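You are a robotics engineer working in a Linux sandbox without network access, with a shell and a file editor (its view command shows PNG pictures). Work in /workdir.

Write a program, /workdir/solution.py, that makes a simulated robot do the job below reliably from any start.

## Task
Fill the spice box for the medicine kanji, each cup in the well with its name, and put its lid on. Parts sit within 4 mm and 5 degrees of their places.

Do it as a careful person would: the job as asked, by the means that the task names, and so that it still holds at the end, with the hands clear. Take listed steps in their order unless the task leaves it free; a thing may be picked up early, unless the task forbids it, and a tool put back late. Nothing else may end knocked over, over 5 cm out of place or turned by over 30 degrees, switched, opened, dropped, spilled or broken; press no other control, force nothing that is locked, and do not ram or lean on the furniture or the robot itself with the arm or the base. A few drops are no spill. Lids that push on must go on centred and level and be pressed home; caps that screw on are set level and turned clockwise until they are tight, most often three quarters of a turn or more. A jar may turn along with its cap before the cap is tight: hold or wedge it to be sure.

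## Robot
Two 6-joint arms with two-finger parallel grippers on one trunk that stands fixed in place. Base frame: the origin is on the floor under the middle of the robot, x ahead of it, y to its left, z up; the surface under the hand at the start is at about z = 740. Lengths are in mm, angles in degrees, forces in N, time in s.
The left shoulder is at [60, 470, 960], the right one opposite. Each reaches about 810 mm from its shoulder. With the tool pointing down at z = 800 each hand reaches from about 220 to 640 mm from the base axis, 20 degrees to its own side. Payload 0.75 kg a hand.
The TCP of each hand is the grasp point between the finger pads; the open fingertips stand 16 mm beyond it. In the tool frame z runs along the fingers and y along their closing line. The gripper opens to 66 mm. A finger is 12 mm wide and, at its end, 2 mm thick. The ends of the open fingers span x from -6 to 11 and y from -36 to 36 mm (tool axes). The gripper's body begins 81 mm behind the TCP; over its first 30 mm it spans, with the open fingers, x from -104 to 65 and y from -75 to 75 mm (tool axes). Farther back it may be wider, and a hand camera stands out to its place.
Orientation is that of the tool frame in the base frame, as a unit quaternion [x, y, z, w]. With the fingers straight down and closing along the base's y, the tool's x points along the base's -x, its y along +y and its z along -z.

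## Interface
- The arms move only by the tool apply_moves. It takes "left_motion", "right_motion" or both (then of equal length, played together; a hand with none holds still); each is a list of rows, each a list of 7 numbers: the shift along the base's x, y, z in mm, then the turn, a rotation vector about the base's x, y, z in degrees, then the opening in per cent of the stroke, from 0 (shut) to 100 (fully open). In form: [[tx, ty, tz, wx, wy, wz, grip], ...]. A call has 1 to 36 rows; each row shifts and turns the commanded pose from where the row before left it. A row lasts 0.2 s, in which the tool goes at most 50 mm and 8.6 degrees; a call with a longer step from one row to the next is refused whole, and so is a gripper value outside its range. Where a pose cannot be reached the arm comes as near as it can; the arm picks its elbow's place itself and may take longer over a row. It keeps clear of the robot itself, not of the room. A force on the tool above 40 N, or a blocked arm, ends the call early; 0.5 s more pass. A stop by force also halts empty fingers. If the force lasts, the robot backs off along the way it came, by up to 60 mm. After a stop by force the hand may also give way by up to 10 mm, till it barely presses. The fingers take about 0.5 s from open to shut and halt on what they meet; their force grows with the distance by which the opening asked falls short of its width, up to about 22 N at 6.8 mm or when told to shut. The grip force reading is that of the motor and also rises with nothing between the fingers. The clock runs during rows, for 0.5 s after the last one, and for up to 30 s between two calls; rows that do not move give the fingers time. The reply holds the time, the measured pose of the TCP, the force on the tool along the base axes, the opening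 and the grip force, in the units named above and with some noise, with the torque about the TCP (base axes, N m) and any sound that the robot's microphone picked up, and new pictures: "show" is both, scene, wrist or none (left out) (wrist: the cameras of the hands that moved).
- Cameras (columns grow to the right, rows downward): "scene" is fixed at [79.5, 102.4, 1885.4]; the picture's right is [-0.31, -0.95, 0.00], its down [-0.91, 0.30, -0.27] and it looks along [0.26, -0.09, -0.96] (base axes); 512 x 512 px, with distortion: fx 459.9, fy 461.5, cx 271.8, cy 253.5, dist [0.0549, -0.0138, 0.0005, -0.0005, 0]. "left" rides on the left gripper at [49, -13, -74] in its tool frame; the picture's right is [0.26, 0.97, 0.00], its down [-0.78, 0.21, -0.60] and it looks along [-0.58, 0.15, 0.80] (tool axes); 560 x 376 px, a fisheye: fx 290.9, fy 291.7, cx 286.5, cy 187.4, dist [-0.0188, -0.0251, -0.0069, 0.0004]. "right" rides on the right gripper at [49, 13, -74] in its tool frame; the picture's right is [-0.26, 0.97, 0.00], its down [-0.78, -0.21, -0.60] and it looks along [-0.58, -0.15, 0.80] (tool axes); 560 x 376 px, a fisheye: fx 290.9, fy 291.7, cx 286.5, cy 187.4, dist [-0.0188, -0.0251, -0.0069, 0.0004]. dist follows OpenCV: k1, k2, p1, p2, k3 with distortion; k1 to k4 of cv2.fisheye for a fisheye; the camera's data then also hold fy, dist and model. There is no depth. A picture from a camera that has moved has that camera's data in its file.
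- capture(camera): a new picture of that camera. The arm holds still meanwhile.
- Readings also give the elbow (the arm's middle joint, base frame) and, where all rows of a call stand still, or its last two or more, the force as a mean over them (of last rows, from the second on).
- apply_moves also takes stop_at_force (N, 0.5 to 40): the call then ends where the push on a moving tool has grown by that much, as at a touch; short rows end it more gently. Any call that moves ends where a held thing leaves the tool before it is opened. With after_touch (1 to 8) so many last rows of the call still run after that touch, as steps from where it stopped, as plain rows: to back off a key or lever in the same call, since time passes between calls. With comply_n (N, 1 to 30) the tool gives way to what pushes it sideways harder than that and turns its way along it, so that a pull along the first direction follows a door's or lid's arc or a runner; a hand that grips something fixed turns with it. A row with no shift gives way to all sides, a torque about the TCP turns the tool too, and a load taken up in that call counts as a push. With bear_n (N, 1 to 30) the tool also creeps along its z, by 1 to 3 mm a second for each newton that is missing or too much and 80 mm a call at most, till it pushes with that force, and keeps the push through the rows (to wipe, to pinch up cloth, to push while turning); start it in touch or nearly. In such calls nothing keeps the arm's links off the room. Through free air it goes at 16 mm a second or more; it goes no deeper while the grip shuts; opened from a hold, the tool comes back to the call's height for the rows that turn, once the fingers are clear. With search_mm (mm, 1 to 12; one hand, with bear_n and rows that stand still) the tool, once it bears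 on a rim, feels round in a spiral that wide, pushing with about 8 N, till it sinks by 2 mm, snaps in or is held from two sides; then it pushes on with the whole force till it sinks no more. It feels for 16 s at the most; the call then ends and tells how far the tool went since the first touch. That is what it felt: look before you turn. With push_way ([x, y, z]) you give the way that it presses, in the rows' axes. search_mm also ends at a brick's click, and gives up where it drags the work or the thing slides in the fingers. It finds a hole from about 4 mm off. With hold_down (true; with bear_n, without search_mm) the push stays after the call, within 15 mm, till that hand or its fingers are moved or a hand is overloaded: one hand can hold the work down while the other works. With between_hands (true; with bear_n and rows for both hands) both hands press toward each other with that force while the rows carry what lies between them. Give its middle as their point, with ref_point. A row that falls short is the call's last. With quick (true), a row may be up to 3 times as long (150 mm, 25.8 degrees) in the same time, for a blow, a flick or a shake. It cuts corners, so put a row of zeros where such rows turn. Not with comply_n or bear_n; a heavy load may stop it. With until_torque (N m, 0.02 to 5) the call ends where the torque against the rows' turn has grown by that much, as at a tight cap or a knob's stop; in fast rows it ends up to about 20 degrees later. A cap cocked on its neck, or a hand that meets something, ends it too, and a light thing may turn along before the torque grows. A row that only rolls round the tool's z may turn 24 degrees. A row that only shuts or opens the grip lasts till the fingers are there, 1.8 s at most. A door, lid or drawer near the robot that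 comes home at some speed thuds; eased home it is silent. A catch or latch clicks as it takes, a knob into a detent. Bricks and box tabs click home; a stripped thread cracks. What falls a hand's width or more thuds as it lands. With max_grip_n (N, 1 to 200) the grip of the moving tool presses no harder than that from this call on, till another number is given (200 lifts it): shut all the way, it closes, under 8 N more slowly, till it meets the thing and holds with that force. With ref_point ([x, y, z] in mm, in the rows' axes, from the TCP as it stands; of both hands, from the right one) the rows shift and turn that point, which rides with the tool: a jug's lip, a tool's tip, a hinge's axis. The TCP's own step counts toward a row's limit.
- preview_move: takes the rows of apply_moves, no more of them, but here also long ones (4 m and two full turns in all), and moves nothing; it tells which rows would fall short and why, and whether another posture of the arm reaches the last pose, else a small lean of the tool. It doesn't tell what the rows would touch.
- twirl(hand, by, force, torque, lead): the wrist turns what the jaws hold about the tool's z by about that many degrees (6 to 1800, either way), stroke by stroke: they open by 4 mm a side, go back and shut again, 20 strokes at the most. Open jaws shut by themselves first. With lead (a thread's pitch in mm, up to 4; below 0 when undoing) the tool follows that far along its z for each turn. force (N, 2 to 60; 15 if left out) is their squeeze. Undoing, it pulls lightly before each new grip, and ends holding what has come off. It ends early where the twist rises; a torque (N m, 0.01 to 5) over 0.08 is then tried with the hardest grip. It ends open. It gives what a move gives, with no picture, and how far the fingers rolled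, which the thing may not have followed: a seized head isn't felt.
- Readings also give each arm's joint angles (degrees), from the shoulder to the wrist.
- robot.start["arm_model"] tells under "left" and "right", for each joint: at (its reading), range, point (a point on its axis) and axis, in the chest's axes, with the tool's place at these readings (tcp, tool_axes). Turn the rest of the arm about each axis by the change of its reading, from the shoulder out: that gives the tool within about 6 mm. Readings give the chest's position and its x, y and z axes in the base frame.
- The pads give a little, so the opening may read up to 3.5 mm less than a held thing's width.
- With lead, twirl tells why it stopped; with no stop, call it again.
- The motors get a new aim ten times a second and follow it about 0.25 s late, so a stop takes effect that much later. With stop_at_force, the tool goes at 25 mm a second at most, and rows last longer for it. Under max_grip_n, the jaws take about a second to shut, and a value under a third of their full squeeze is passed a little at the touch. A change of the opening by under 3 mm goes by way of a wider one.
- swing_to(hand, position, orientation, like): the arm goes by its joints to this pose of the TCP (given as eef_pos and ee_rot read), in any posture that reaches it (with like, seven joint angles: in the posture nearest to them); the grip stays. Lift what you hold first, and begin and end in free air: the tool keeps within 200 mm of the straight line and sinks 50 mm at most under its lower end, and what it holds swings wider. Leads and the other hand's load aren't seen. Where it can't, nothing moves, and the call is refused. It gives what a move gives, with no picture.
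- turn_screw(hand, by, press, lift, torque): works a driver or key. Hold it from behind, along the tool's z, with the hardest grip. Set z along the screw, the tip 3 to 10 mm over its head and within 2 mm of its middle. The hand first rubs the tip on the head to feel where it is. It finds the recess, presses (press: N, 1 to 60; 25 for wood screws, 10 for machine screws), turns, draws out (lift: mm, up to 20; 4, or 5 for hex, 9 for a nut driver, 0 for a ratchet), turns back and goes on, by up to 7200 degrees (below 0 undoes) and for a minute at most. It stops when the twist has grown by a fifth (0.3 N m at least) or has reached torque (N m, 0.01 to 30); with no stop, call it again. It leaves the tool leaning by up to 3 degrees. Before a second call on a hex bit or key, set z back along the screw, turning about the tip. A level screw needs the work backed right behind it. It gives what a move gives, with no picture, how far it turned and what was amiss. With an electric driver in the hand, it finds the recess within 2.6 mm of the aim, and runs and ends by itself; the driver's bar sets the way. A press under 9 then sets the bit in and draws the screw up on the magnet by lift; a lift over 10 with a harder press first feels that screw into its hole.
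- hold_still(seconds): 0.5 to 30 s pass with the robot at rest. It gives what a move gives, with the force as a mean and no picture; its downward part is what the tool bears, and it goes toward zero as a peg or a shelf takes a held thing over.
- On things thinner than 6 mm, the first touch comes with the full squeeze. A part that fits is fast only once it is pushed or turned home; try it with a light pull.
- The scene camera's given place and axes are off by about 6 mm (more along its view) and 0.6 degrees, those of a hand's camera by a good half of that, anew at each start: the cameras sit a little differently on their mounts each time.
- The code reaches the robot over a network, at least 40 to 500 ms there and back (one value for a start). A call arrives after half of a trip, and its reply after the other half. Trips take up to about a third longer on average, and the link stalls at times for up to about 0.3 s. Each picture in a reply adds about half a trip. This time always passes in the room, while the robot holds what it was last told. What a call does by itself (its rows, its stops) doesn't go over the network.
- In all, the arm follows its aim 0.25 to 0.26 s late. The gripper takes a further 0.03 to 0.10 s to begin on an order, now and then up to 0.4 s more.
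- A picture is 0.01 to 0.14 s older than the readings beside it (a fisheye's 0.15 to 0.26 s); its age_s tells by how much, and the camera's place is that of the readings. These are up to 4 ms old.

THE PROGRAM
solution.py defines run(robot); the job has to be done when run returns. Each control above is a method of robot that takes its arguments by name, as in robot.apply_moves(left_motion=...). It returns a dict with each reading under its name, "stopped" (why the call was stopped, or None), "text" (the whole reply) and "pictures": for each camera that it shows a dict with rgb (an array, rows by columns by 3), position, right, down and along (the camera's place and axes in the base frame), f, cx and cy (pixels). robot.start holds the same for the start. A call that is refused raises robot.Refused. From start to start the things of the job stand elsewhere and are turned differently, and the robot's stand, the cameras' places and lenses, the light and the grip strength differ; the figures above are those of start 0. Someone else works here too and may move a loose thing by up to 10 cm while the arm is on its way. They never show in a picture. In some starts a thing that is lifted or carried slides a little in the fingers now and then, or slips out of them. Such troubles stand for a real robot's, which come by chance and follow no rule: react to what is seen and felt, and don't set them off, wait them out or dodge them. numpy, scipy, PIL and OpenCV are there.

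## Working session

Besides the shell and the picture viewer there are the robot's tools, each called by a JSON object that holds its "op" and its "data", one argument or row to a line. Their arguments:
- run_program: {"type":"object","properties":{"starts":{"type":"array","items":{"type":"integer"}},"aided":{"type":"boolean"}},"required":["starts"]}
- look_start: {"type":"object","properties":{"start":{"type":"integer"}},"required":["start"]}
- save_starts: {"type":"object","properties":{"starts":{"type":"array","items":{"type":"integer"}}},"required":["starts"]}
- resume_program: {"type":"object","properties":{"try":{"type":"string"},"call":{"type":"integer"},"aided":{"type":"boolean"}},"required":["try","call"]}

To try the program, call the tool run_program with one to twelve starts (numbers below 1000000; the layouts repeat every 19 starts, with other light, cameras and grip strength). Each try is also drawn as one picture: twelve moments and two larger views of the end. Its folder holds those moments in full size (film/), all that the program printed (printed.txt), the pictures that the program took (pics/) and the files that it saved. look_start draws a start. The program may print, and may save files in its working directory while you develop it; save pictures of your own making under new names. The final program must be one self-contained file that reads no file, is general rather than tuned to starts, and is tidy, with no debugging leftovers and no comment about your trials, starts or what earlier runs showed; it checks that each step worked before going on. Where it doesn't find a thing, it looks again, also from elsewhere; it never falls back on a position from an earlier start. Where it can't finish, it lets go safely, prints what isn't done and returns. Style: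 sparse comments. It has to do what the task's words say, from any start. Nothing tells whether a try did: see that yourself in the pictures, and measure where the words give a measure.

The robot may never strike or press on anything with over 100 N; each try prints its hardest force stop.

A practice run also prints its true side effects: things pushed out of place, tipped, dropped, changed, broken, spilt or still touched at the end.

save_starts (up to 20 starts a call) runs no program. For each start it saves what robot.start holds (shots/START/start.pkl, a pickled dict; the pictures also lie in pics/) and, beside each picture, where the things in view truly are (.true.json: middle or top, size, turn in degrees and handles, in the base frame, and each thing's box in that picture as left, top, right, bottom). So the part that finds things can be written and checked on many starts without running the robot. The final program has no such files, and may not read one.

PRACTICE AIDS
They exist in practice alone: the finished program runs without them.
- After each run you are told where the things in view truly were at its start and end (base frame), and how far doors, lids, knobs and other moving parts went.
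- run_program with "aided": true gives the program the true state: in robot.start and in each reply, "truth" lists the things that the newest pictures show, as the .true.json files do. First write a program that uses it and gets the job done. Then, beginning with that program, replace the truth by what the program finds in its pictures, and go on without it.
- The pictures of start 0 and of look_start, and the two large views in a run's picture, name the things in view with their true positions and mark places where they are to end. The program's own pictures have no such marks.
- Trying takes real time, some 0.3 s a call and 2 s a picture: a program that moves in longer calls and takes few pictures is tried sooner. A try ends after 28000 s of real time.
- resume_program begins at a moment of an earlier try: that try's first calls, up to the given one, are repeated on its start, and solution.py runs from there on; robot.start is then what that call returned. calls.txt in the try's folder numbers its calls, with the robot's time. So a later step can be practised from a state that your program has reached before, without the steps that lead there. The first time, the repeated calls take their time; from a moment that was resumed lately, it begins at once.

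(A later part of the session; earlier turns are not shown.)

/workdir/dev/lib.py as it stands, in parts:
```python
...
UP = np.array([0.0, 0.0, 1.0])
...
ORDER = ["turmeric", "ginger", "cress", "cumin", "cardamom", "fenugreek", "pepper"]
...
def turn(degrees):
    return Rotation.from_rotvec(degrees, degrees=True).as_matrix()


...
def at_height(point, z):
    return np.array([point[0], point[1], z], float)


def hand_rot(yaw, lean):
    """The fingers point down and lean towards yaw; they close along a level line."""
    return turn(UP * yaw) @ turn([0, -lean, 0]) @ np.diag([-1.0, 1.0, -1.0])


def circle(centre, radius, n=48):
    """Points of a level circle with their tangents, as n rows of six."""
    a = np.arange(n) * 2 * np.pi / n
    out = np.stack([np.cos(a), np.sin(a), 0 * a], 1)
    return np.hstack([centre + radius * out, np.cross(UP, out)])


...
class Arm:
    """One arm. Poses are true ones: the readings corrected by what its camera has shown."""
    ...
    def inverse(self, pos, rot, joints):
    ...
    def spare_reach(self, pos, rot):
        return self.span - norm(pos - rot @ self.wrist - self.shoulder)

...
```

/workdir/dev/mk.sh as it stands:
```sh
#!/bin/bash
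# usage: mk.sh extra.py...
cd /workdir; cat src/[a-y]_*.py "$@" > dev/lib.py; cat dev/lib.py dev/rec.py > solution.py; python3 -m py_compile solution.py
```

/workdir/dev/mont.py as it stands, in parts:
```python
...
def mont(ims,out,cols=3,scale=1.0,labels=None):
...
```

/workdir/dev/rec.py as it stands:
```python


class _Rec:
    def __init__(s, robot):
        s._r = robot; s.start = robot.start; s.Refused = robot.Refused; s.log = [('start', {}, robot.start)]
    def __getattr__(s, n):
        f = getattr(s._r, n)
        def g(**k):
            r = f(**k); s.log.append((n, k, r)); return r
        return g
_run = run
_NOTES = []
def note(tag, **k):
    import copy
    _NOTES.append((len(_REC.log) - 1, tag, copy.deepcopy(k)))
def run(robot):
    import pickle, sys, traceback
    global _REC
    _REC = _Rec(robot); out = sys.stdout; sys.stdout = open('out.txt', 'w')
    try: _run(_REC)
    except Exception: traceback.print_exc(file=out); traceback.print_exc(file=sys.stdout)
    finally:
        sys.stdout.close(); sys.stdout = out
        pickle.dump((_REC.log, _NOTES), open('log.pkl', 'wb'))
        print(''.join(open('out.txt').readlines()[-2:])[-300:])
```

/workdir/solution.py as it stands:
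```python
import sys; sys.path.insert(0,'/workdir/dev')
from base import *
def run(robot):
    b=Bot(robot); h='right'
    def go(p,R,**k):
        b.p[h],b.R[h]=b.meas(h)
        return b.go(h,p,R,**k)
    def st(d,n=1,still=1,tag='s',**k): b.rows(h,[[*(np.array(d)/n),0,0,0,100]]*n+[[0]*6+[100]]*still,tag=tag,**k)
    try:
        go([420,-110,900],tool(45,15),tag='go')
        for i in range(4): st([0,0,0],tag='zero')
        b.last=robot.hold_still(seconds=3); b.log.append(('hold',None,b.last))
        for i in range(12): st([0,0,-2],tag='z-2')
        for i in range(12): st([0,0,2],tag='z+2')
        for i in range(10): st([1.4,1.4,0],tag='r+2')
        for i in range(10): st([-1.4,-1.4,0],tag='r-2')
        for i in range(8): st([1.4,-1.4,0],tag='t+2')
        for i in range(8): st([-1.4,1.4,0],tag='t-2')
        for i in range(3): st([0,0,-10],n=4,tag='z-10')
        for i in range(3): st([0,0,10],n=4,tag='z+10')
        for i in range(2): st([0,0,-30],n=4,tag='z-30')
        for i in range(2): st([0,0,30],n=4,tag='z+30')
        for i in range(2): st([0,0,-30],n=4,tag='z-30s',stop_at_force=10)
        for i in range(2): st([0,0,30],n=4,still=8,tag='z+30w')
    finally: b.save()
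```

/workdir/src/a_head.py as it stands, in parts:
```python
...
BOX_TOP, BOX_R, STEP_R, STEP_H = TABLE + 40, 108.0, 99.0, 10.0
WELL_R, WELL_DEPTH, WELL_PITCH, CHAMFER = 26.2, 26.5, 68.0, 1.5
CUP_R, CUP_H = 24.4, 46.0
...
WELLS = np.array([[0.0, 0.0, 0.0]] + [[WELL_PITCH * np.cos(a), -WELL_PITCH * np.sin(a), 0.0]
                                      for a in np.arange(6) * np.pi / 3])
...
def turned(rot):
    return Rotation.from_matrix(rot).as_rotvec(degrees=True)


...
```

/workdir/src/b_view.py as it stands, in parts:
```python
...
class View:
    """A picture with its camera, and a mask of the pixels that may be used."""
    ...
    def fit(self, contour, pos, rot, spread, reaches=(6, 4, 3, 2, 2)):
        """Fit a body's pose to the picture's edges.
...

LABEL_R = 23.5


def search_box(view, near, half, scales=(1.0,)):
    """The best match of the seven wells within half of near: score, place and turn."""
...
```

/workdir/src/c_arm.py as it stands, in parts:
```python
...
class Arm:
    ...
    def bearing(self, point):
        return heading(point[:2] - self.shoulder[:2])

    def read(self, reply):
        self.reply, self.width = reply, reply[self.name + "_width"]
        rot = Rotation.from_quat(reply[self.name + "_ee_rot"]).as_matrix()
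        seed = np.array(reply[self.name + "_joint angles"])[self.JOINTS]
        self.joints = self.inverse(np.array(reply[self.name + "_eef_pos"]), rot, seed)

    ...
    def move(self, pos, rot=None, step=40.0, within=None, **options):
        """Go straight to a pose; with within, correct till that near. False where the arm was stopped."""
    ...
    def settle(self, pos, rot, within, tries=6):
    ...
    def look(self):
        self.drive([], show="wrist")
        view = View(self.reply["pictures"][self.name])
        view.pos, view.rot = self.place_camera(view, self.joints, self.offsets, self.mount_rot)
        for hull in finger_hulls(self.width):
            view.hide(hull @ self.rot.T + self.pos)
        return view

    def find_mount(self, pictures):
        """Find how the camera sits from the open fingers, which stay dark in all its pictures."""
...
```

View /workdir/start0/pics/000_scene.png

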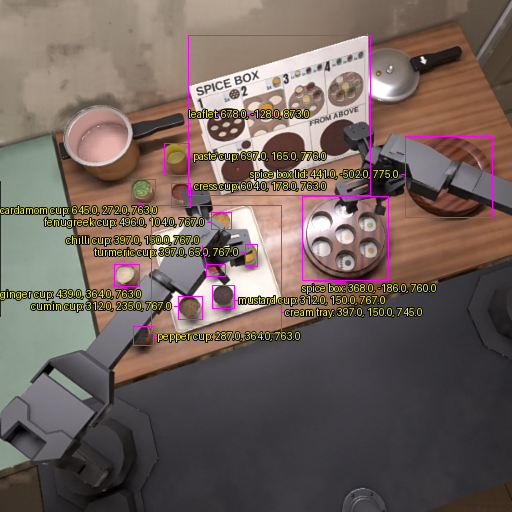

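```bash
cd /workdir; cat dev/t13.py dev/t12.py; ls shots/0 shots/0/pics; python3 - <<'E'
import json,glob
print(open(glob.glob('shots/0/pics/*scene*.true.json')[0]).read()[:2500])
E
rm -f dev/boxfits.pkl; df -h /workdir | tail -1
```

```text
import sys; sys.path.insert(0,'dev')
from lib import *; from mont import mont; import pickle
keep=pickle.load(open('dev/keep.pkl','rb'))
def acc(cs,rs,zs,n,lo,hi):
    A=np.zeros((len(zs),len(rs))); N=A+1e-6; C=circle(np.zeros(3),1,n); e=C[:,:3]; tn=C[:,3:]
    for v,t,R in keep:
        gy,gx=np.gradient(v.tones,axis=(0,1)); G=np.dstack([(gx*gx).sum(2),(gx*gy).sum(2),(gy*gy).sum(2),v.free])
        for c0 in cs:
            tow=unit(((v.pos-t)@R-c0)*[1,1,0]); k=(e@tow>lo)&(e@tow<=hi)
            P=(c0+rs[None,:,None,None]*e[k][None,None]+zs[:,None,None,None]*UP)@R.T+t
            uv,nn=v.outline(P,tn[k]@R.T); g=sample(G,uv); val=np.sqrt(np.maximum(g[...,0]*nn[...,0]**2+2*g[...,1]*nn[...,0]*nn[...,1]+g[...,2]*nn[...,1]**2,0)); m=g[...,3]>0.99
            A+=(np.minimum(val,0.06)*m).sum(2); N+=m.sum(2)
    return A/N
def show(A,rs,zs,s):
    B=(A-A.min())/(A.max()-A.min()); im=cv2.applyColorMap((B*255).astype(np.uint8),cv2.COLORMAP_TURBO)[::-1]
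    pk=(A==ndimage.maximum_filter(A,5))&(B>0.45)
    print(' '.join(f'({rs[j]:.1f},{zs[i]:.1f}:{B[i,j]:.2f})' for i,j in zip(*np.nonzero(pk))))
    return cv2.resize(im,None,fx=s,fy=s,interpolation=cv2.INTER_NEAREST)
ims=[]
for lo,hi in((0.2,1),(-1,0.2)):
    rs=np.arange(21,31,0.2); zs=np.arange(-32,4,0.5); ims.append(show(acc(WELLS,rs,zs,24,lo,hi),rs,zs,5))
for lo,hi in((0.7,1),(0,0.7),(-1,0)):
    rs=np.arange(93,113,0.4); zs=np.arange(-30,6,0.5); ims.append(show(acc([np.zeros(3)],rs,zs,96,lo,hi),rs,zs,5))
mont(ims,'v/a.png',5)
import sys; sys.path.insert(0,'dev')
import lib
from lib import *; from mont import mont; import pickle, types, time
np.set_printoptions(precision=2,suppress=True,linewidth=200)
out=pickle.load(open('dev/boxfits2.pkl','rb')); keep=[]
for st in (12,6,4):
    log=pickle.load(open(f'runs/004_start{st}/log.pkl','rb'))
    for h in('right','left'):
        a=Arm(types.SimpleNamespace(start=log[0][2]),h); a.drive=lambda *x,**k:0
        O=[o for o in out if o['st']==st and o['h']==h]
        a.read(O[0]['r']); a.find_mount([o['r']['pictures'][h] for o in O[:6]])
        S=[];Q=[];V=[]
        for o in O:
            a.read(o['r']); v=a.look(); raw=View(o['r']['pictures'][h])
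            t=v.pos+v.rot@raw.rot.T@(o['t']-raw.pos+o['R']@[0,0,1.5])*1.03; R=v.rot@raw.rot.T@o['R']
            t,R,q=v.fit(box_edges,t,R,[20]*3+[10]*3); Q.append(q)
            S.append((a.joints,raw,(t-v.pos)@v.rot,v.rot.T@R)); V.append(v)
        def errs(x):
            E=[]
            for j,raw,p,r in S:
                eye,ax=a.place_camera(raw,j,x[:6],turn(x[6:9])@a.mount_rot); w=turned(ax@r@turn(-UP*x[11])); R=ax@r
                E.append(np.r_[eye+ax@p-at_height(x[9:11],BOX_TOP),np.degrees(R[:2,2]),(heading(R[:,0])-x[11]+30)%60-30])
            return np.array(E)
        x,w=a.calibrate(S); print(st,h,'q',np.round(np.min(Q),2),np.round(np.mean(Q),2),x,round(w,1),'\n   all ',errs(x).mean(0),errs(x).std(0))
        x4,w=a.calibrate([S[i] for i in (0,1,2,3)]); print('   four',np.sqrt((errs(x4)**2).mean(0)),round(w,1))
        for v,(j,raw,p,r) in zip(V,S):
            v.pos,v.rot=a.place_camera(raw,j,x[:6],turn(x[6:9])@a.mount_rot); keep.append((v,v.pos+v.rot@p,v.rot@r))
for v,_,_ in keep: v.rgb=v.rgb.astype(np.uint8)
pickle.dump(keep[::3],open('dev/keep.pkl','wb'))
shots/0:
pics
start.pkl

shots/0/pics:
000_left.json
000_left.png
000_left.true.json
000_right.json
000_right.png
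000_right.true.json
000_scene.json
000_scene.png
000_scene.true.json
{"time_s": 0.0, "things": [{"name": "spice box", "centre": [368.0, -186.0, 760.0], "size": [216.0, 216.0, 40.0], "yaw": -19.0, "tilt": 0, "foot_top_z": [740.0, 780.0], "box": [302, 196, 388, 280]}, {"name": "turmeric cup", "centre": [397.0, 65.0, 767.0], "size": [49.0, 49.0, 46.0], "yaw": -93.0, "tilt": 0, "foot_top_z": [744.0, 790.0], "box": [245, 244, 257, 266]}, {"name": "cumin cup", "centre": [312.0, 235.0, 767.0], "size": [49.0, 49.0, 46.0], "yaw": -100.0, "tilt": 0, "foot_top_z": [744.0, 790.0], "box": [178, 296, 202, 319]}, {"name": "cress cup", "centre": [604.0, 178.0, 763.0], "size": [49.0, 49.0, 46.0], "yaw": -104.0, "tilt": 0, "foot_top_z": [740.0, 786.0], "box": [171, 183, 190, 207]}, {"name": "ginger cup", "centre": [439.0, 364.0, 763.0], "size": [49.0, 49.0, 46.0], "yaw": -151.0, "tilt": 0, "foot_top_z": [740.0, 786.0], "box": [114, 264, 139, 286]}, {"name": "pepper cup", "centre": [287.0, 364.0, 763.0], "size": [49.0, 49.0, 46.0], "yaw": 148.0, "tilt": 0, "foot_top_z": [740.0, 786.0], "box": [133, 326, 153, 345]}, {"name": "fenugreek cup", "centre": [496.0, 104.0, 767.0], "size": [49.0, 49.0, 46.0], "yaw": 29.0, "tilt": 0, "foot_top_z": [744.0, 790.0], "box": [211, 212, 231, 229]}, {"name": "cardamom cup", "centre": [645.0, 272.0, 763.0], "size": [49.0, 49.0, 46.0], "yaw": 6.0, "tilt": 0, "foot_top_z": [740.0, 786.0], "box": [131, 179, 155, 203]}, {"name": "spice box lid", "centre": [441.0, -502.0, 775.0], "size": [216.0, 216.0, 71.0], "yaw": -70.0, "tilt": 0, "foot_top_z": [740.0, 811.0], "box": [405, 136, 492, 217]}, {"name": "mustard cup", "centre": [312.0, 150.0, 767.0], "size": [49.0, 49.0, 46.0], "yaw": -93.0, "tilt": 0, "foot_top_z": [744.0, 790.0], "box": [212, 285, 234, 308]}, {"name":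 "chilli cup", "centre": [397.0, 150.0, 767.0], "size": [49.0, 49.0, 46.0], "yaw": -100.0, "tilt": 0, "foot_top_z": [744.0, 790.0], "box": [206, 264, 225, 276]}, {"name": "cream tray", "centre": [397.0, 150.0, 745.0], "size": [270.0, 270.0, 11.0], "yaw": -90.0, "tilt": 0, "foot_top_z": [740.0, 751.0], "box": [151, 205, 281, 333]}, {"name": "leaflet", "centre": [678.0, -128.0, 873.0], "size": [420.0, 193.0, 265.0], "yaw": -89.0, "tilt": 0, "foot_top_z": [740.0, 1005.0], "box": [188, 35, 370, 195]}, {"name": "paste cup", "centre": [697.0, 165.0, 776.0], "size": [56.0, 56.0, 72.0], "yaw": -90.0, "tilt": 0, "foot_top_z": [740.0, 812.0], "box": [164, 143, 189, 175]}]}
/dev/vda        252G  1.9G   80G   3% /
```

```bash
cd /workdir; cat > dev/t14.py <<'E'
import sys; sys.path.insert(0,'dev')
from lib import *; from mont import mont; import pickle,json,types
np.set_printoptions(precision=1,suppress=True,linewidth=200)
s=pickle.load(open('shots/0/start.pkl','rb'))
a=Arm(types.SimpleNamespace(start=s),'left'); print(a.limits.T,a.span,a.wrist,a.shoulder,a.pivots)
for r,z,l in((300,1000,-15),(300,1000,0),(480,1000,-10),(250,950,-15),(230,790,0),(230,790,20),(230,790,28),(230,850,28)):
    p=at_height(a.shoulder+[r,0,0],z); R=hand_rot(0,l); print(r,z,l,a.inverse(p,R,a.joints),round(a.spare_reach(p,R)))
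ims=[]
for st in range(19):
    T={}
    for c in('scene','left','right'):
        for t in json.load(open(f'shots/{st}/pics/000_{c}.true.json'))['things']: T[t['name']]=t
    im=np.full((230,420,3),255,np.uint8); P=lambda p:(int(210-p[1]/3.2),int(290-p[0]/3.2))
    for n,t in T.items():
        c=np.array(t['centre'])
        if n in('cream tray','leaflet'):
            q=[c+turn(UP*t['yaw'])@(np.array(t['size'])*[i,j,0]/2) for i,j in((1,1),(1,-1),(-1,-1),(-1,1))]
            cv2.polylines(im,[np.array([P(x) for x in q])],True,(150,150,150),1)
        else:
            col=(0,0,255) if n.split()[0] in ORDER else (0,0,0)
            cv2.circle(im,P(c),int(t['size'][0]/6.4),col,1)
            if 'cup' in n: cv2.putText(im,n[:2],(P(c)[0]-6,P(c)[1]+3),0,0.3,(0,0,0),1)
    cv2.circle(im,P([60,470]),int(690/3.2),(255,0,0),1);cv2.circle(im,P([60,-470]),int(690/3.2),(0,160,0),1)
    cv2.putText(im,str(st),(5,15),0,0.5,(0,0,0),1); ims.append(im)
mont(ims,'v/a.png',4)
E
python3 dev/t14.py
```

```text
[[-175. -104.    2. -175. -105. -175.]
 [ 175.   70.  178.  175.  126.  175.]] 605.9035816065191 [  0.1   0.  199.7] [ 59.9 470.1 960. ] [[  59.9  470.1  911.9]
 [  59.9  470.1  960. ]
 [ 140.8  369.1 1237.1]
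 [ 265.3  213.8 1217.1]
 [ 327.5  136.1 1207.1]
 [ 326.   137.9 1102.4]]
300 1000 -15 [ -0.   -0.  103.   -0.   92.1  -0. ] 184
300 1000 0 [ -0.   -9.8 112.5  -0.   77.3  -0. ] 222
480 1000 -10 [  0.   33.5  52.7  -0.  103.8  -0. ] 39
250 950 -15 [ -0.   -6.1 120.   -0.   81.1  -0. ] 253
230 790 0 [ -0.    5.2 146.2  -0.   28.6  -0. ] 374
230 790 20 [ -0.    0.  160.1 -18.5  -0.1  18.4] 443
230 790 28 [ -0.    1.4 165.2  -0.  -14.6  -0. ] 469
230 850 28 [ -0.  -20.6 162.3   0.   10.4  -0.1] 454
```

View /workdir/v/a.png

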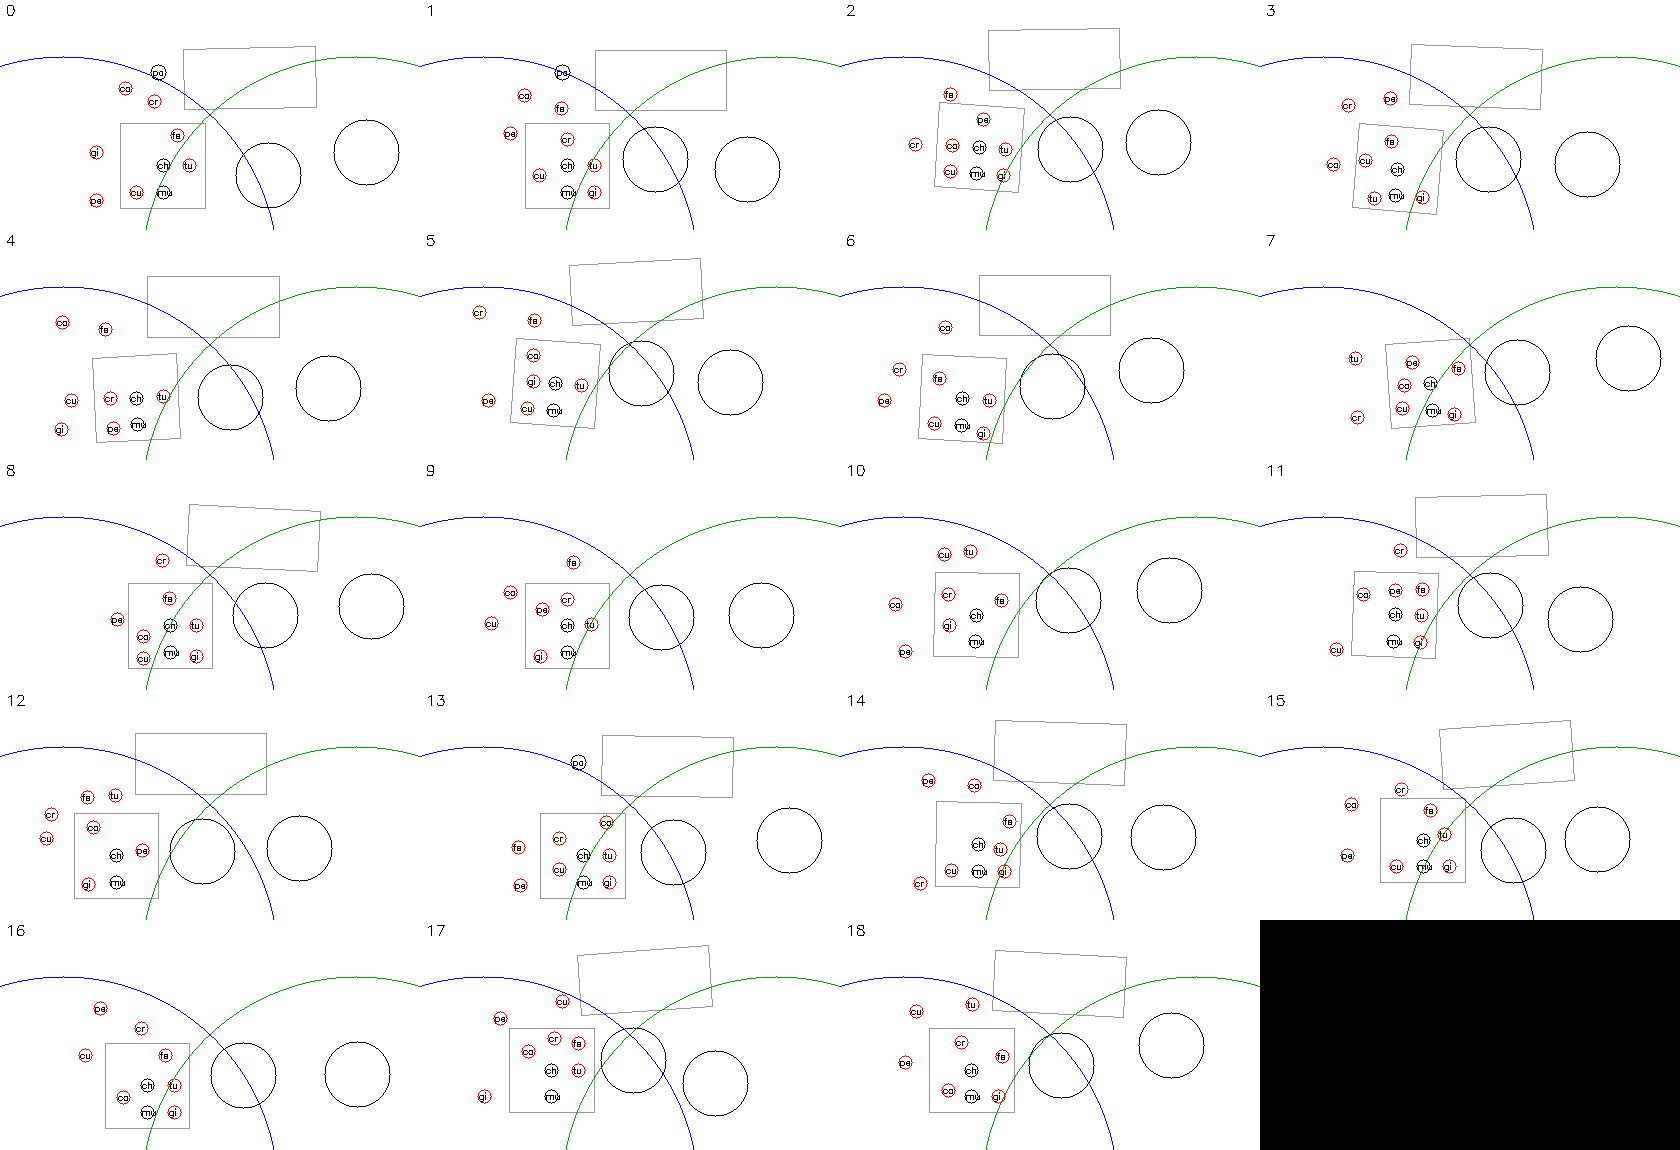

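```bash
cd /workdir; python3 - <<'E'
s=open('src/b_view.py').read()
s=s.replace("LABEL_R = 23.5\n\n\n","")
open('src/b_view.py','w').write(s)
s=open('src/a_head.py').read()
s=s.replace("WELL_R, WELL_DEPTH, WELL_PITCH, CHAMFER = 26.2, 26.5, 68.0, 1.5","WELL_R, WELL_DEPTH, WELL_PITCH, CHAMFER, LABEL_R = 26.1, 26.0, 68.0, 1.5, 23.0")
open('src/a_head.py','w').write(s)
E
cat > dev/x1.py <<'E'

def viewpoint(arm, target, swing, lean, distance):
    """A reachable pose from which the camera has target in the free part of its picture."""
    for lean in np.arange(lean, 40.0, 2):
        rot = hand_rot(arm.bearing(target) + swing, lean)
        pos = target - rot @ (np.array([49, -13 * arm.side, -74]) + distance * np.array([-0.41, 0, 0.91]))
        if arm.spare_reach(pos, rot) > 15:
            break
    return pos, rot


def park(arm):
    arm.move(at_height(arm.pos, max(arm.pos[2], 950)))
    arm.move(np.array([320.0, 380.0 * arm.side, 980.0]), hand_rot(-20 * arm.side, 0))


def sight_box(view, near, half):
    score, pos, rot = search_box(view, near, half, (0.94, 1.0, 1.06))
    pos, rot, q = view.fit(box_edges, pos, rot, [15] * 3 + [6] * 3, (10, 8, 6, 4, 3, 2, 2))
    return score, pos, rot, q


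def calibrate(arm, near):
    pictures, views = [], []
    for swing, lean, distance in ((0, -5, 290), (-30, 10, 230), (0, 25, 210), (30, 5, 230), (0, 0, 200)):
        pos, rot = viewpoint(arm, near, swing, lean, distance)
        arm.move(pos, rot)
        view = arm.look()
        score, p, r, q = sight_box(view, near, 150 if not views else 50)
        print(arm.name, 'score %.2f q %.2f' % (score, q), p.round(1), (arm.pos - pos).round(1))
        near = at_height(p, BOX_TOP)
        pictures.append(arm.reply["pictures"][arm.name])
        views.append((arm.joints, View(pictures[-1]), (p - view.pos) @ view.rot, view.rot.T @ r))
        note('cal', arm=arm.name)
    print('mount', arm.find_mount(pictures), arm.mount_shift)
    x, worst = arm.calibrate(views)
    print(x.round(2), worst)
    arm.offsets, arm.mount_rot = x[:6], turn(x[6:9]) @ arm.mount_rot
    return at_height(x[9:11], BOX_TOP), x[11]


def state(arm):
    return dict(arm=arm.name, offsets=arm.offsets, mount_shift=arm.mount_shift, mount_rot=arm.mount_rot)


def run(robot):
    np.set_printoptions(precision=2, suppress=True, linewidth=200)
    left, right = Arm(robot, 'left'), Arm(robot, 'right')
    park(left)
    box, yaw = calibrate(right, np.array([420, -80, BOX_TOP]))
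    note('calibrated', box=box, yaw=yaw, **state(right))
    for arm in (right, left):
        if arm is left:
            park(right)
            box, yaw = calibrate(left, box)
            note('calibrated', box=box, yaw=yaw, **state(left))
        for k in range(3):
            well = box + turn(UP * yaw) @ WELLS[2 * k + 1]
            for lean in range(12, 30, 2):
                rot = hand_rot(arm.bearing(well) + 15 * (k - 1), lean)
                if arm.spare_reach(at_height(well, 870), rot) > 12: break
            else: continue
            arm.move(at_height(well + [-30, 40, 0], 930), rot)
            for z, within in ((900, 1), (870, 0.4), (850, None), (830, None), (870, None)):
                goal = at_height(well, z); n = len(robot.log)
                arm.move(goal, rot, step=10)
                e0 = arm.pos - goal
                if within: arm.settle(goal, rot, within)
                print(arm.name, lean, z, e0, arm.pos - goal, turned(arm.rot @ rot.T), len(robot.log) - n, arm.play)
E
dev/mk.sh dev/x1.py
```

```text
(no output)
```

{"op": "run_program", "data": {
  "starts": [0,5],
  "aided": true
}}

```text
start 0: the program ran to its end; ended at 117 s after 87 calls; force stops 0; side effects: none; picture: runs/006_start0/film.png
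truly, at the start (base frame, mm): spice box middle [368.0, -186.0, 760.0], turned -19.0 degrees; turmeric cup middle [397.0, 65.0, 767.0], turned -93.0 degrees; cumin cup middle [312.0, 235.0, 767.0], turned -100.0 degrees; cress cup middle [604.0, 178.0, 763.0], turned -104.0 degrees; ginger cup middle [439.0, 364.0, 763.0], turned -151.0 degrees; pepper cup middle [287.0, 364.0, 763.0], turned 148.0 degrees; fenugreek cup middle [496.0, 104.0, 767.0], turned 29.0 degrees; cardamom cup middle [645.0, 272.0, 763.0], turned 6.0 degrees; spice box lid middle [441.0, -502.0, 775.0], turned -70.0 degrees; mustard cup middle [312.0, 150.0, 767.0], turned -93.0 degrees; chilli cup middle [397.0, 150.0, 767.0], turned -100.0 degrees; cream tray middle [397.0, 150.0, 745.0], turned -90.0 degrees; leaflet middle [678.0, -128.0, 873.0], turned -89.0 degrees; paste cup middle [697.0, 165.0, 776.0], turned -90.0 degrees
truly, at the end (base frame, mm): spice box middle [368.0, -186.0, 760.0], turned -19.0 degrees; turmeric cup middle [397.0, 65.0, 767.0], turned -93.0 degrees; cumin cup middle [312.0, 235.0, 767.0], turned -100.0 degrees; cress cup middle [604.0, 178.0, 763.0], turned -104.0 degrees; ginger cup middle [439.0, 364.0, 763.0], turned -151.0 degrees; pepper cup middle [287.0, 364.0, 763.0], turned 148.0 degrees; fenugreek cup middle [496.0, 104.0, 767.0], turned 29.0 degrees; cardamom cup middle [645.0, 272.0, 763.0], turned 6.0 degrees; spice box lid middle [441.0, -502.0, 775.0], turned -70.0 degrees; mustard cup middle [312.0, 150.0, 767.0], turned -93.0 degrees; chilli cup middle [397.0, 150.0, 767.0], turned -100.0 degrees; cream tray middle [397.0, 150.0, 745.0], turned -90.0 degrees; leaflet middle [678.0, -128.0, 873.0], turned -89.0 degrees
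left 28 830 [-0.21  0.15  1.3 ] [-0.21  0.15  1.3 ] [0.15 0.09 0.04] 1 [0.2  0.6  0.03 0.05 0.03 0.15]
left 28 870 [ 0.23  0.41 -6.42] [ 0.23  0.41 -6.42] [0.22 0.16 0.1 ] 1 [0.2  0.69 0.08 0.04 0.12 0.17]

start 5: the program ran to its end; ended at 157 s after 108 calls; force stops 0; side effects: none; picture: runs/006_start5/film.png
truly, at the start (base frame, mm): spice box middle [468.0, -37.0, 760.0], turned -92.0 degrees; turmeric cup middle [431.0, 154.0, 767.0], turned -97.0 degrees; cumin cup middle [357.0, 329.0, 767.0], turned -104.0 degrees; cress cup middle [664.0, 482.0, 763.0], turned 155.0 degrees; ginger cup middle [444.0, 310.0, 767.0], turned 106.0 degrees; pepper cup middle [382.0, 452.0, 763.0], turned 7.0 degrees; fenugreek cup middle [640.0, 306.0, 763.0], turned 133.0 degrees; cardamom cup middle [526.0, 309.0, 767.0], turned -114.0 degrees; spice box lid middle [441.0, -323.0, 775.0], turned -66.0 degrees; mustard cup middle [352.0, 244.0, 767.0], turned -97.0 degrees; chilli cup middle [437.0, 239.0, 767.0], turned -104.0 degrees; cream tray middle [437.0, 239.0, 745.0], turned -94.0 degrees; leaflet middle [730.0, -22.0, 873.0], turned -87.0 degrees
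truly, at the end (base frame, mm): spice box middle [468.0, -37.0, 760.0], turned -92.0 degrees; turmeric cup middle [431.0, 154.0, 767.0], turned -97.0 degrees; cumin cup middle [357.0, 329.0, 767.0], turned -104.0 degrees; cress cup middle [664.0, 482.0, 763.0], turned 155.0 degrees; ginger cup middle [444.0, 310.0, 767.0], turned 106.0 degrees; pepper cup middle [382.0, 452.0, 763.0], turned 7.0 degrees; fenugreek cup middle [640.0, 306.0, 763.0], turned 133.0 degrees; cardamom cup middle [526.0, 309.0, 767.0], turned -114.0 degrees; spice box lid middle [441.0, -323.0, 775.0], turned -66.0 degrees; chilli cup middle [437.0, 239.0, 767.0], turned -104.0 degrees; cream tray middle [437.0, 239.0, 745.0], turned -94.0 degrees; mustard cup middle [352.0, 244.0, 767.0], turned -97.0 degrees; leaflet middle [730.0, -22.0, 873.0], turned -87.0 degrees; paste cup middle [747.0, 265.0, 776.0], turned -90.0 degrees
left 12 830 [-0.45  1.43 -0.26] [-0.45  1.43 -0.26] [-0.16 -0.28 -0.  ] 1 [0.3  0.92 0.22 0.03 0.04 0.09]
left 12 870 [ 0.3  -0.46 -1.01] [ 0.3  -0.46 -1.01] [0.37 0.09 0.23] 1 [0.3  1.02 0.06 0.03 0.03 0.09]
```

```bash
cd /workdir; cat runs/006_start0/out.txt runs/006_start5/out.txt
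```

```text
right score 0.49 q 0.83 [ 373.  -198.   788.1] [ 0.3  0.3 -4.9]
right score 0.69 q 0.89 [ 377.7 -199.5  783.8] [-2.8 -4.1  5.9]
right score 0.67 q 0.88 [ 370.6 -190.1  780.3] [-0.4  1.2 -1.4]
right score 0.70 q 0.89 [ 373.6 -192.4  780. ] [ 1.8  2.4 -2.4]
right score 0.65 q 0.86 [ 376.4 -195.   782.9] [-1.1 -0.5  1.1]
mount 1.0 [3.13 2.72 1.14]
[  -0.      0.46    0.      1.83   -2.17   -3.82    0.34   -0.32   -0.01  373.03 -181.13   40.65] 2.383368442287681
right 12 900 [-1.34 -0.12  3.51] [-0.93  0.    0.07] [ 0.42 -0.13 -0.17] 3 [0.3  0.68 0.53 0.04 0.23 0.13]
right 12 870 [ 0.59 -1.22 -0.53] [ 0.5   0.88 -1.11] [-0.06  0.21 -0.09] 7 [0.3  0.66 0.43 0.03 0.03 0.11]
right 12 850 [-2.08 -1.31  1.51] [-2.08 -1.31  1.51] [ 0.3  -0.23  0.3 ] 1 [0.3  0.66 0.23 0.03 0.03 0.11]
right 12 830 [-1.17 -1.38 -2.48] [-1.17 -1.38 -2.48] [-0.69  0.63 -0.05] 1 [0.3  0.66 0.16 0.03 0.03 0.11]
right 12 870 [1.99 2.28 0.71] [1.99 2.28 0.71] [ 0.13 -0.1  -0.08] 1 [0.3  0.74 0.16 0.03 0.03 0.11]
right 12 900 [-2.57  0.92 -3.91] [ 0.65  0.35 -0.6 ] [-0.26  0.04  0.17] 7 [0.3  0.58 0.2  0.03 0.03 0.11]
right 12 870 [2.07 2.03 4.23] [0.72 0.85 1.26] [ 0.03 -0.17  0.29] 7 [0.3  0.52 0.21 0.03 0.05 0.07]
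right 12 850 [1.97 1.08 3.33] [1.97 1.08 3.33] [ 0.35 -0.69  0.09] 1 [0.3  0.52 0.22 0.03 0.03 0.07]
right 12 830 [-0.47 -1.47 -0.94] [-0.47 -1.47 -0.94] [-0.05  0.14 -0.26] 1 [0.3  0.52 0.22 0.03 0.03 0.07]
right 12 870 [-1.63 -1.58 -2.49] [-1.63 -1.58 -2.49] [-0.17  0.63 -0.09] 1 [0.3  0.56 0.26 0.03 0.03 0.07]
right 12 900 [1.97 1.92 3.42] [ 0.19 -0.5  -0.53] [ 0.09  0.32 -0.06] 2 [0.3  0.56 0.26 0.03 0.03 0.07]
right 12 870 [ 0.26 -1.96  1.25] [-0.51 -0.22 -0.  ] [ 0.29 -0.31  0.32] 7 [0.3  0.56 0.26 0.03 0.1  0.04]
right 12 850 [ 0.2  -1.78 -0.71] [ 0.2  -1.78 -0.71] [ 0.23 -0.36  0.06] 1 [0.3  0.62 0.26 0.03 0.03 0.04]
right 12 830 [-1.34 -2.47 -2.14] [-1.34 -2.47 -2.14] [-0.41  0.57 -0.1 ] 1 [0.3  0.62 0.22 0.03 0.03 0.03]
right 12 870 [-2.02 -0.47 -1.08] [-2.02 -0.47 -1.08] [-0.19  0.48  0.32] 1 [0.3  0.64 0.24 0.11 0.03 0.13]
left score 0.64 q 0.87 [ 368.7 -196.5  783.6] [  2.4   1.9 -13.7]
left score 0.61 q 0.72 [ 368.3 -197.8  788.4] [ 2.6  1.7 -1.9]
left score 0.65 q 0.78 [ 369.5 -194.2  784.5] [-5.7 -1.3 -0.6]
left score 0.64 q 0.86 [ 369.8 -191.3  780.2] [1.  0.4 2.3]
left score 0.61 q 0.75 [ 369.9 -194.9  785.2] [4.  3.7 1.3]
mount 0.9999547958374023 [ 4.86 -1.04 -4.43]
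[  -0.      0.16    0.32   -2.09    0.37   -2.61   -0.28    0.01    0.01  371.16 -181.88   40.9 ] 1.3839490414448226
left 28 900 [5.79 1.18 0.17] [-1.18  0.65 -3.19] [ 0.5  -0.03 -0.14] 7 [0.2  0.79 0.07 0.07 0.07 0.13]
left 28 870 [ -0.13   0.52 -10.34] [-0.54  0.47  3.64] [-0.3   0.11 -0.06] 7 [0.2  0.6  0.18 0.03 0.09 0.21]
left 28 850 [-0.19  2.32 -1.39] [-0.19  2.32 -1.39] [0.12 0.1  0.19] 1 [0.2  0.6  0.03 0.03 0.03 0.15]
left 28 830 [-0.21  0.15  1.3 ] [-0.21  0.15  1.3 ] [0.15 0.09 0.04] 1 [0.2  0.6  0.03 0.05 0.03 0.15]
left 28 870 [ 0.23  0.41 -6.42] [ 0.23  0.41 -6.42] [0.22 0.16 0.1 ] 1 [0.2  0.69 0.08 0.04 0.12 0.17]
right score 0.65 q 0.88 [467.3 -38.9 785.8] [ 0.4 -1.8 -2.7]
right score 0.68 q 0.86 [463.5 -38.6 783.6] [-5.7 -2.  -1.6]
right score 0.66 q 0.81 [467.4 -41.  784.5] [ 4.1 -1.8  1.8]
right score 0.70 q 0.87 [467.6 -37.1 784.9] [-0.1  3.1 -2.2]
right score 0.61 q 0.85 [465.6 -37.6 784.6] [-0.8 -0.  -2.1]
mount 1.0 [-2.85 -0.42  2.68]
[ -0.     0.28  -0.06  -1.07  -0.04  -2.07  -0.01  -0.21  -0.01 470.22 -38.58  28.14] 1.3948013269566673
right 24 900 [ 2.29 -4.63 -0.93] [ 0.92  0.95 -1.44] [-0.25  0.22  0.2 ] 7 [0.19 0.82 0.03 0.06 0.03 0.03]
right 24 870 [ 0.87 -0.57  4.38] [1.48 2.73 7.86] [ 0.46 -0.57  0.18] 7 [0.17 0.79 0.03 0.03 0.03 0.07]
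right 24 850 [-1.28 -1.03 -1.63] [-1.28 -1.03 -1.63] [ 0.04 -0.04 -0.04] 1 [0.17 0.91 0.03 0.03 0.03 0.07]
right 24 830 [ 0.02 -0.21  3.06] [ 0.02 -0.21  3.06] [ 0.39 -0.3  -0.18] 1 [0.17 0.91 0.03 0.03 0.03 0.03]
right 24 870 [ 0.06 -0.4  -0.83] [ 0.06 -0.4  -0.83] [-0.27  0.36 -0.28] 1 [0.17 1.02 0.03 0.03 0.03 0.06]
right 12 900 [-1.63 -1.26 -1.7 ] [ 1.26  0.77 -0.7 ] [ 0.2  -0.01 -0.17] 7 [0.15 0.87 0.03 0.03 0.16 0.06]
right 12 870 [ 0.28 -0.4   2.31] [1.78 1.62 2.82] [ 0.48 -0.76  0.02] 7 [0.15 0.92 0.03 0.03 0.23 0.07]
right 12 850 [-2.37 -1.67 -1.68] [-2.37 -1.67 -1.68] [ 0.01 -0.06  0.05] 1 [0.15 1.   0.03 0.03 0.23 0.07]
right 12 830 [-0.99 -0.37 -0.99] [-0.99 -0.37 -0.99] [-0.16  0.13  0.08] 1 [0.15 1.   0.03 0.03 0.23 0.07]
right 12 870 [-2.   -1.23  0.31] [-2.   -1.23  0.31] [-0.36  0.52  0.11] 1 [0.15 0.99 0.03 0.03 0.09 0.07]
right 12 900 [3.84 1.99 9.68] [-0.48 -0.03 -0.19] [-0.03  0.32 -0.5 ] 7 [0.17 0.98 0.15 0.03 0.05 0.09]
right 12 870 [0.25 0.64 2.72] [-0.24 -0.27  2.51] [-0.07  0.14 -0.03] 7 [0.17 0.99 0.2  0.03 0.03 0.13]
right 12 850 [ 0.92 -0.9  -0.17] [ 0.92 -0.9  -0.17] [-0.11 -0.14 -0.25] 1 [0.17 1.   0.2  0.03 0.03 0.13]
right 12 830 [-1.1  -0.11 -0.06] [-1.1  -0.11 -0.06] [-0.2  -0.2  -0.21] 1 [0.17 1.   0.2  0.03 0.03 0.13]
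right 12 870 [-0.47  0.92  0.29] [-0.47  0.92  0.29] [0.26 0.19 0.41] 1 [0.16 1.01 0.17 0.03 0.03 0.13]
left score 0.67 q 0.90 [476.6 -37.3 777.5] [ -0.8  -0.3 -12.6]
left score 0.68 q 0.87 [472.4 -39.4 776. ] [ 0.9  3.7 -3.6]
left score 0.65 q 0.83 [471.6 -41.9 778. ] [-3.  -0.5  1.2]
left score 0.70 q 0.85 [475.6 -37.3 780.9] [ 1.9 -1.6 -1. ]
left score 0.62 q 0.81 [473.9 -38.8 778.2] [-0.1  2.9 -2.7]
mount 1.0 [ 3.1  -0.39 -0.69]
[  0.    -0.21   0.2    1.69  -0.29  -1.12   0.02   0.07   0.01 464.8  -43.53  27.93] 1.6448018278576153
left 26 900 [-2.92 -0.87 -1.17] [-0.43 -0.22 -0.77] [ 0.07 -0.1  -0.26] 3 [0.3  0.75 0.5  0.1  0.1  0.1 ]
left 26 870 [1.21 2.11 0.63] [-0.81 -0.68  1.04] [-0.17  0.07  0.2 ] 7 [0.3  0.75 0.34 0.09 0.19 0.1 ]
left 26 850 [0.26 0.52 2.55] [0.26 0.52 2.55] [-0.24 -0.22 -0.07] 1 [0.3  0.86 0.34 0.09 0.19 0.1 ]
left 26 830 [0.32 0.61 1.64] [0.32 0.61 1.64] [-0.24 -0.22  0.11] 1 [0.3  0.86 0.34 0.09 0.19 0.09]
left 26 870 [-1.62  1.35 -8.47] [-1.62  1.35 -8.47] [ 0.97  0.79 -0.61] 1 [0.3  1.09 0.34 0.09 0.03 0.09]
left 12 900 [ -0.99   4.68 -10.46] [0.69 0.33 0.49] [ 0.26  0.11 -0.17] 5 [0.3  1.07 0.25 0.09 0.03 0.09]
left 12 870 [ 0.62 -0.43  3.41] [-1.19  1.94 -4.  ] [0.64 0.47 0.03] 7 [0.3  0.92 0.22 0.03 0.03 0.09]
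left 12 850 [ 1.02 -1.38  4.26] [ 1.02 -1.38  4.26] [-0.51 -0.14 -0.14] 1 [0.3  0.92 0.22 0.03 0.04 0.09]
left 12 830 [-0.45  1.43 -0.26] [-0.45  1.43 -0.26] [-0.16 -0.28 -0.  ] 1 [0.3  0.92 0.22 0.03 0.04 0.09]
left 12 870 [ 0.3  -0.46 -1.01] [ 0.3  -0.46 -1.01] [0.37 0.09 0.23] 1 [0.3  1.02 0.06 0.03 0.03 0.09]
```

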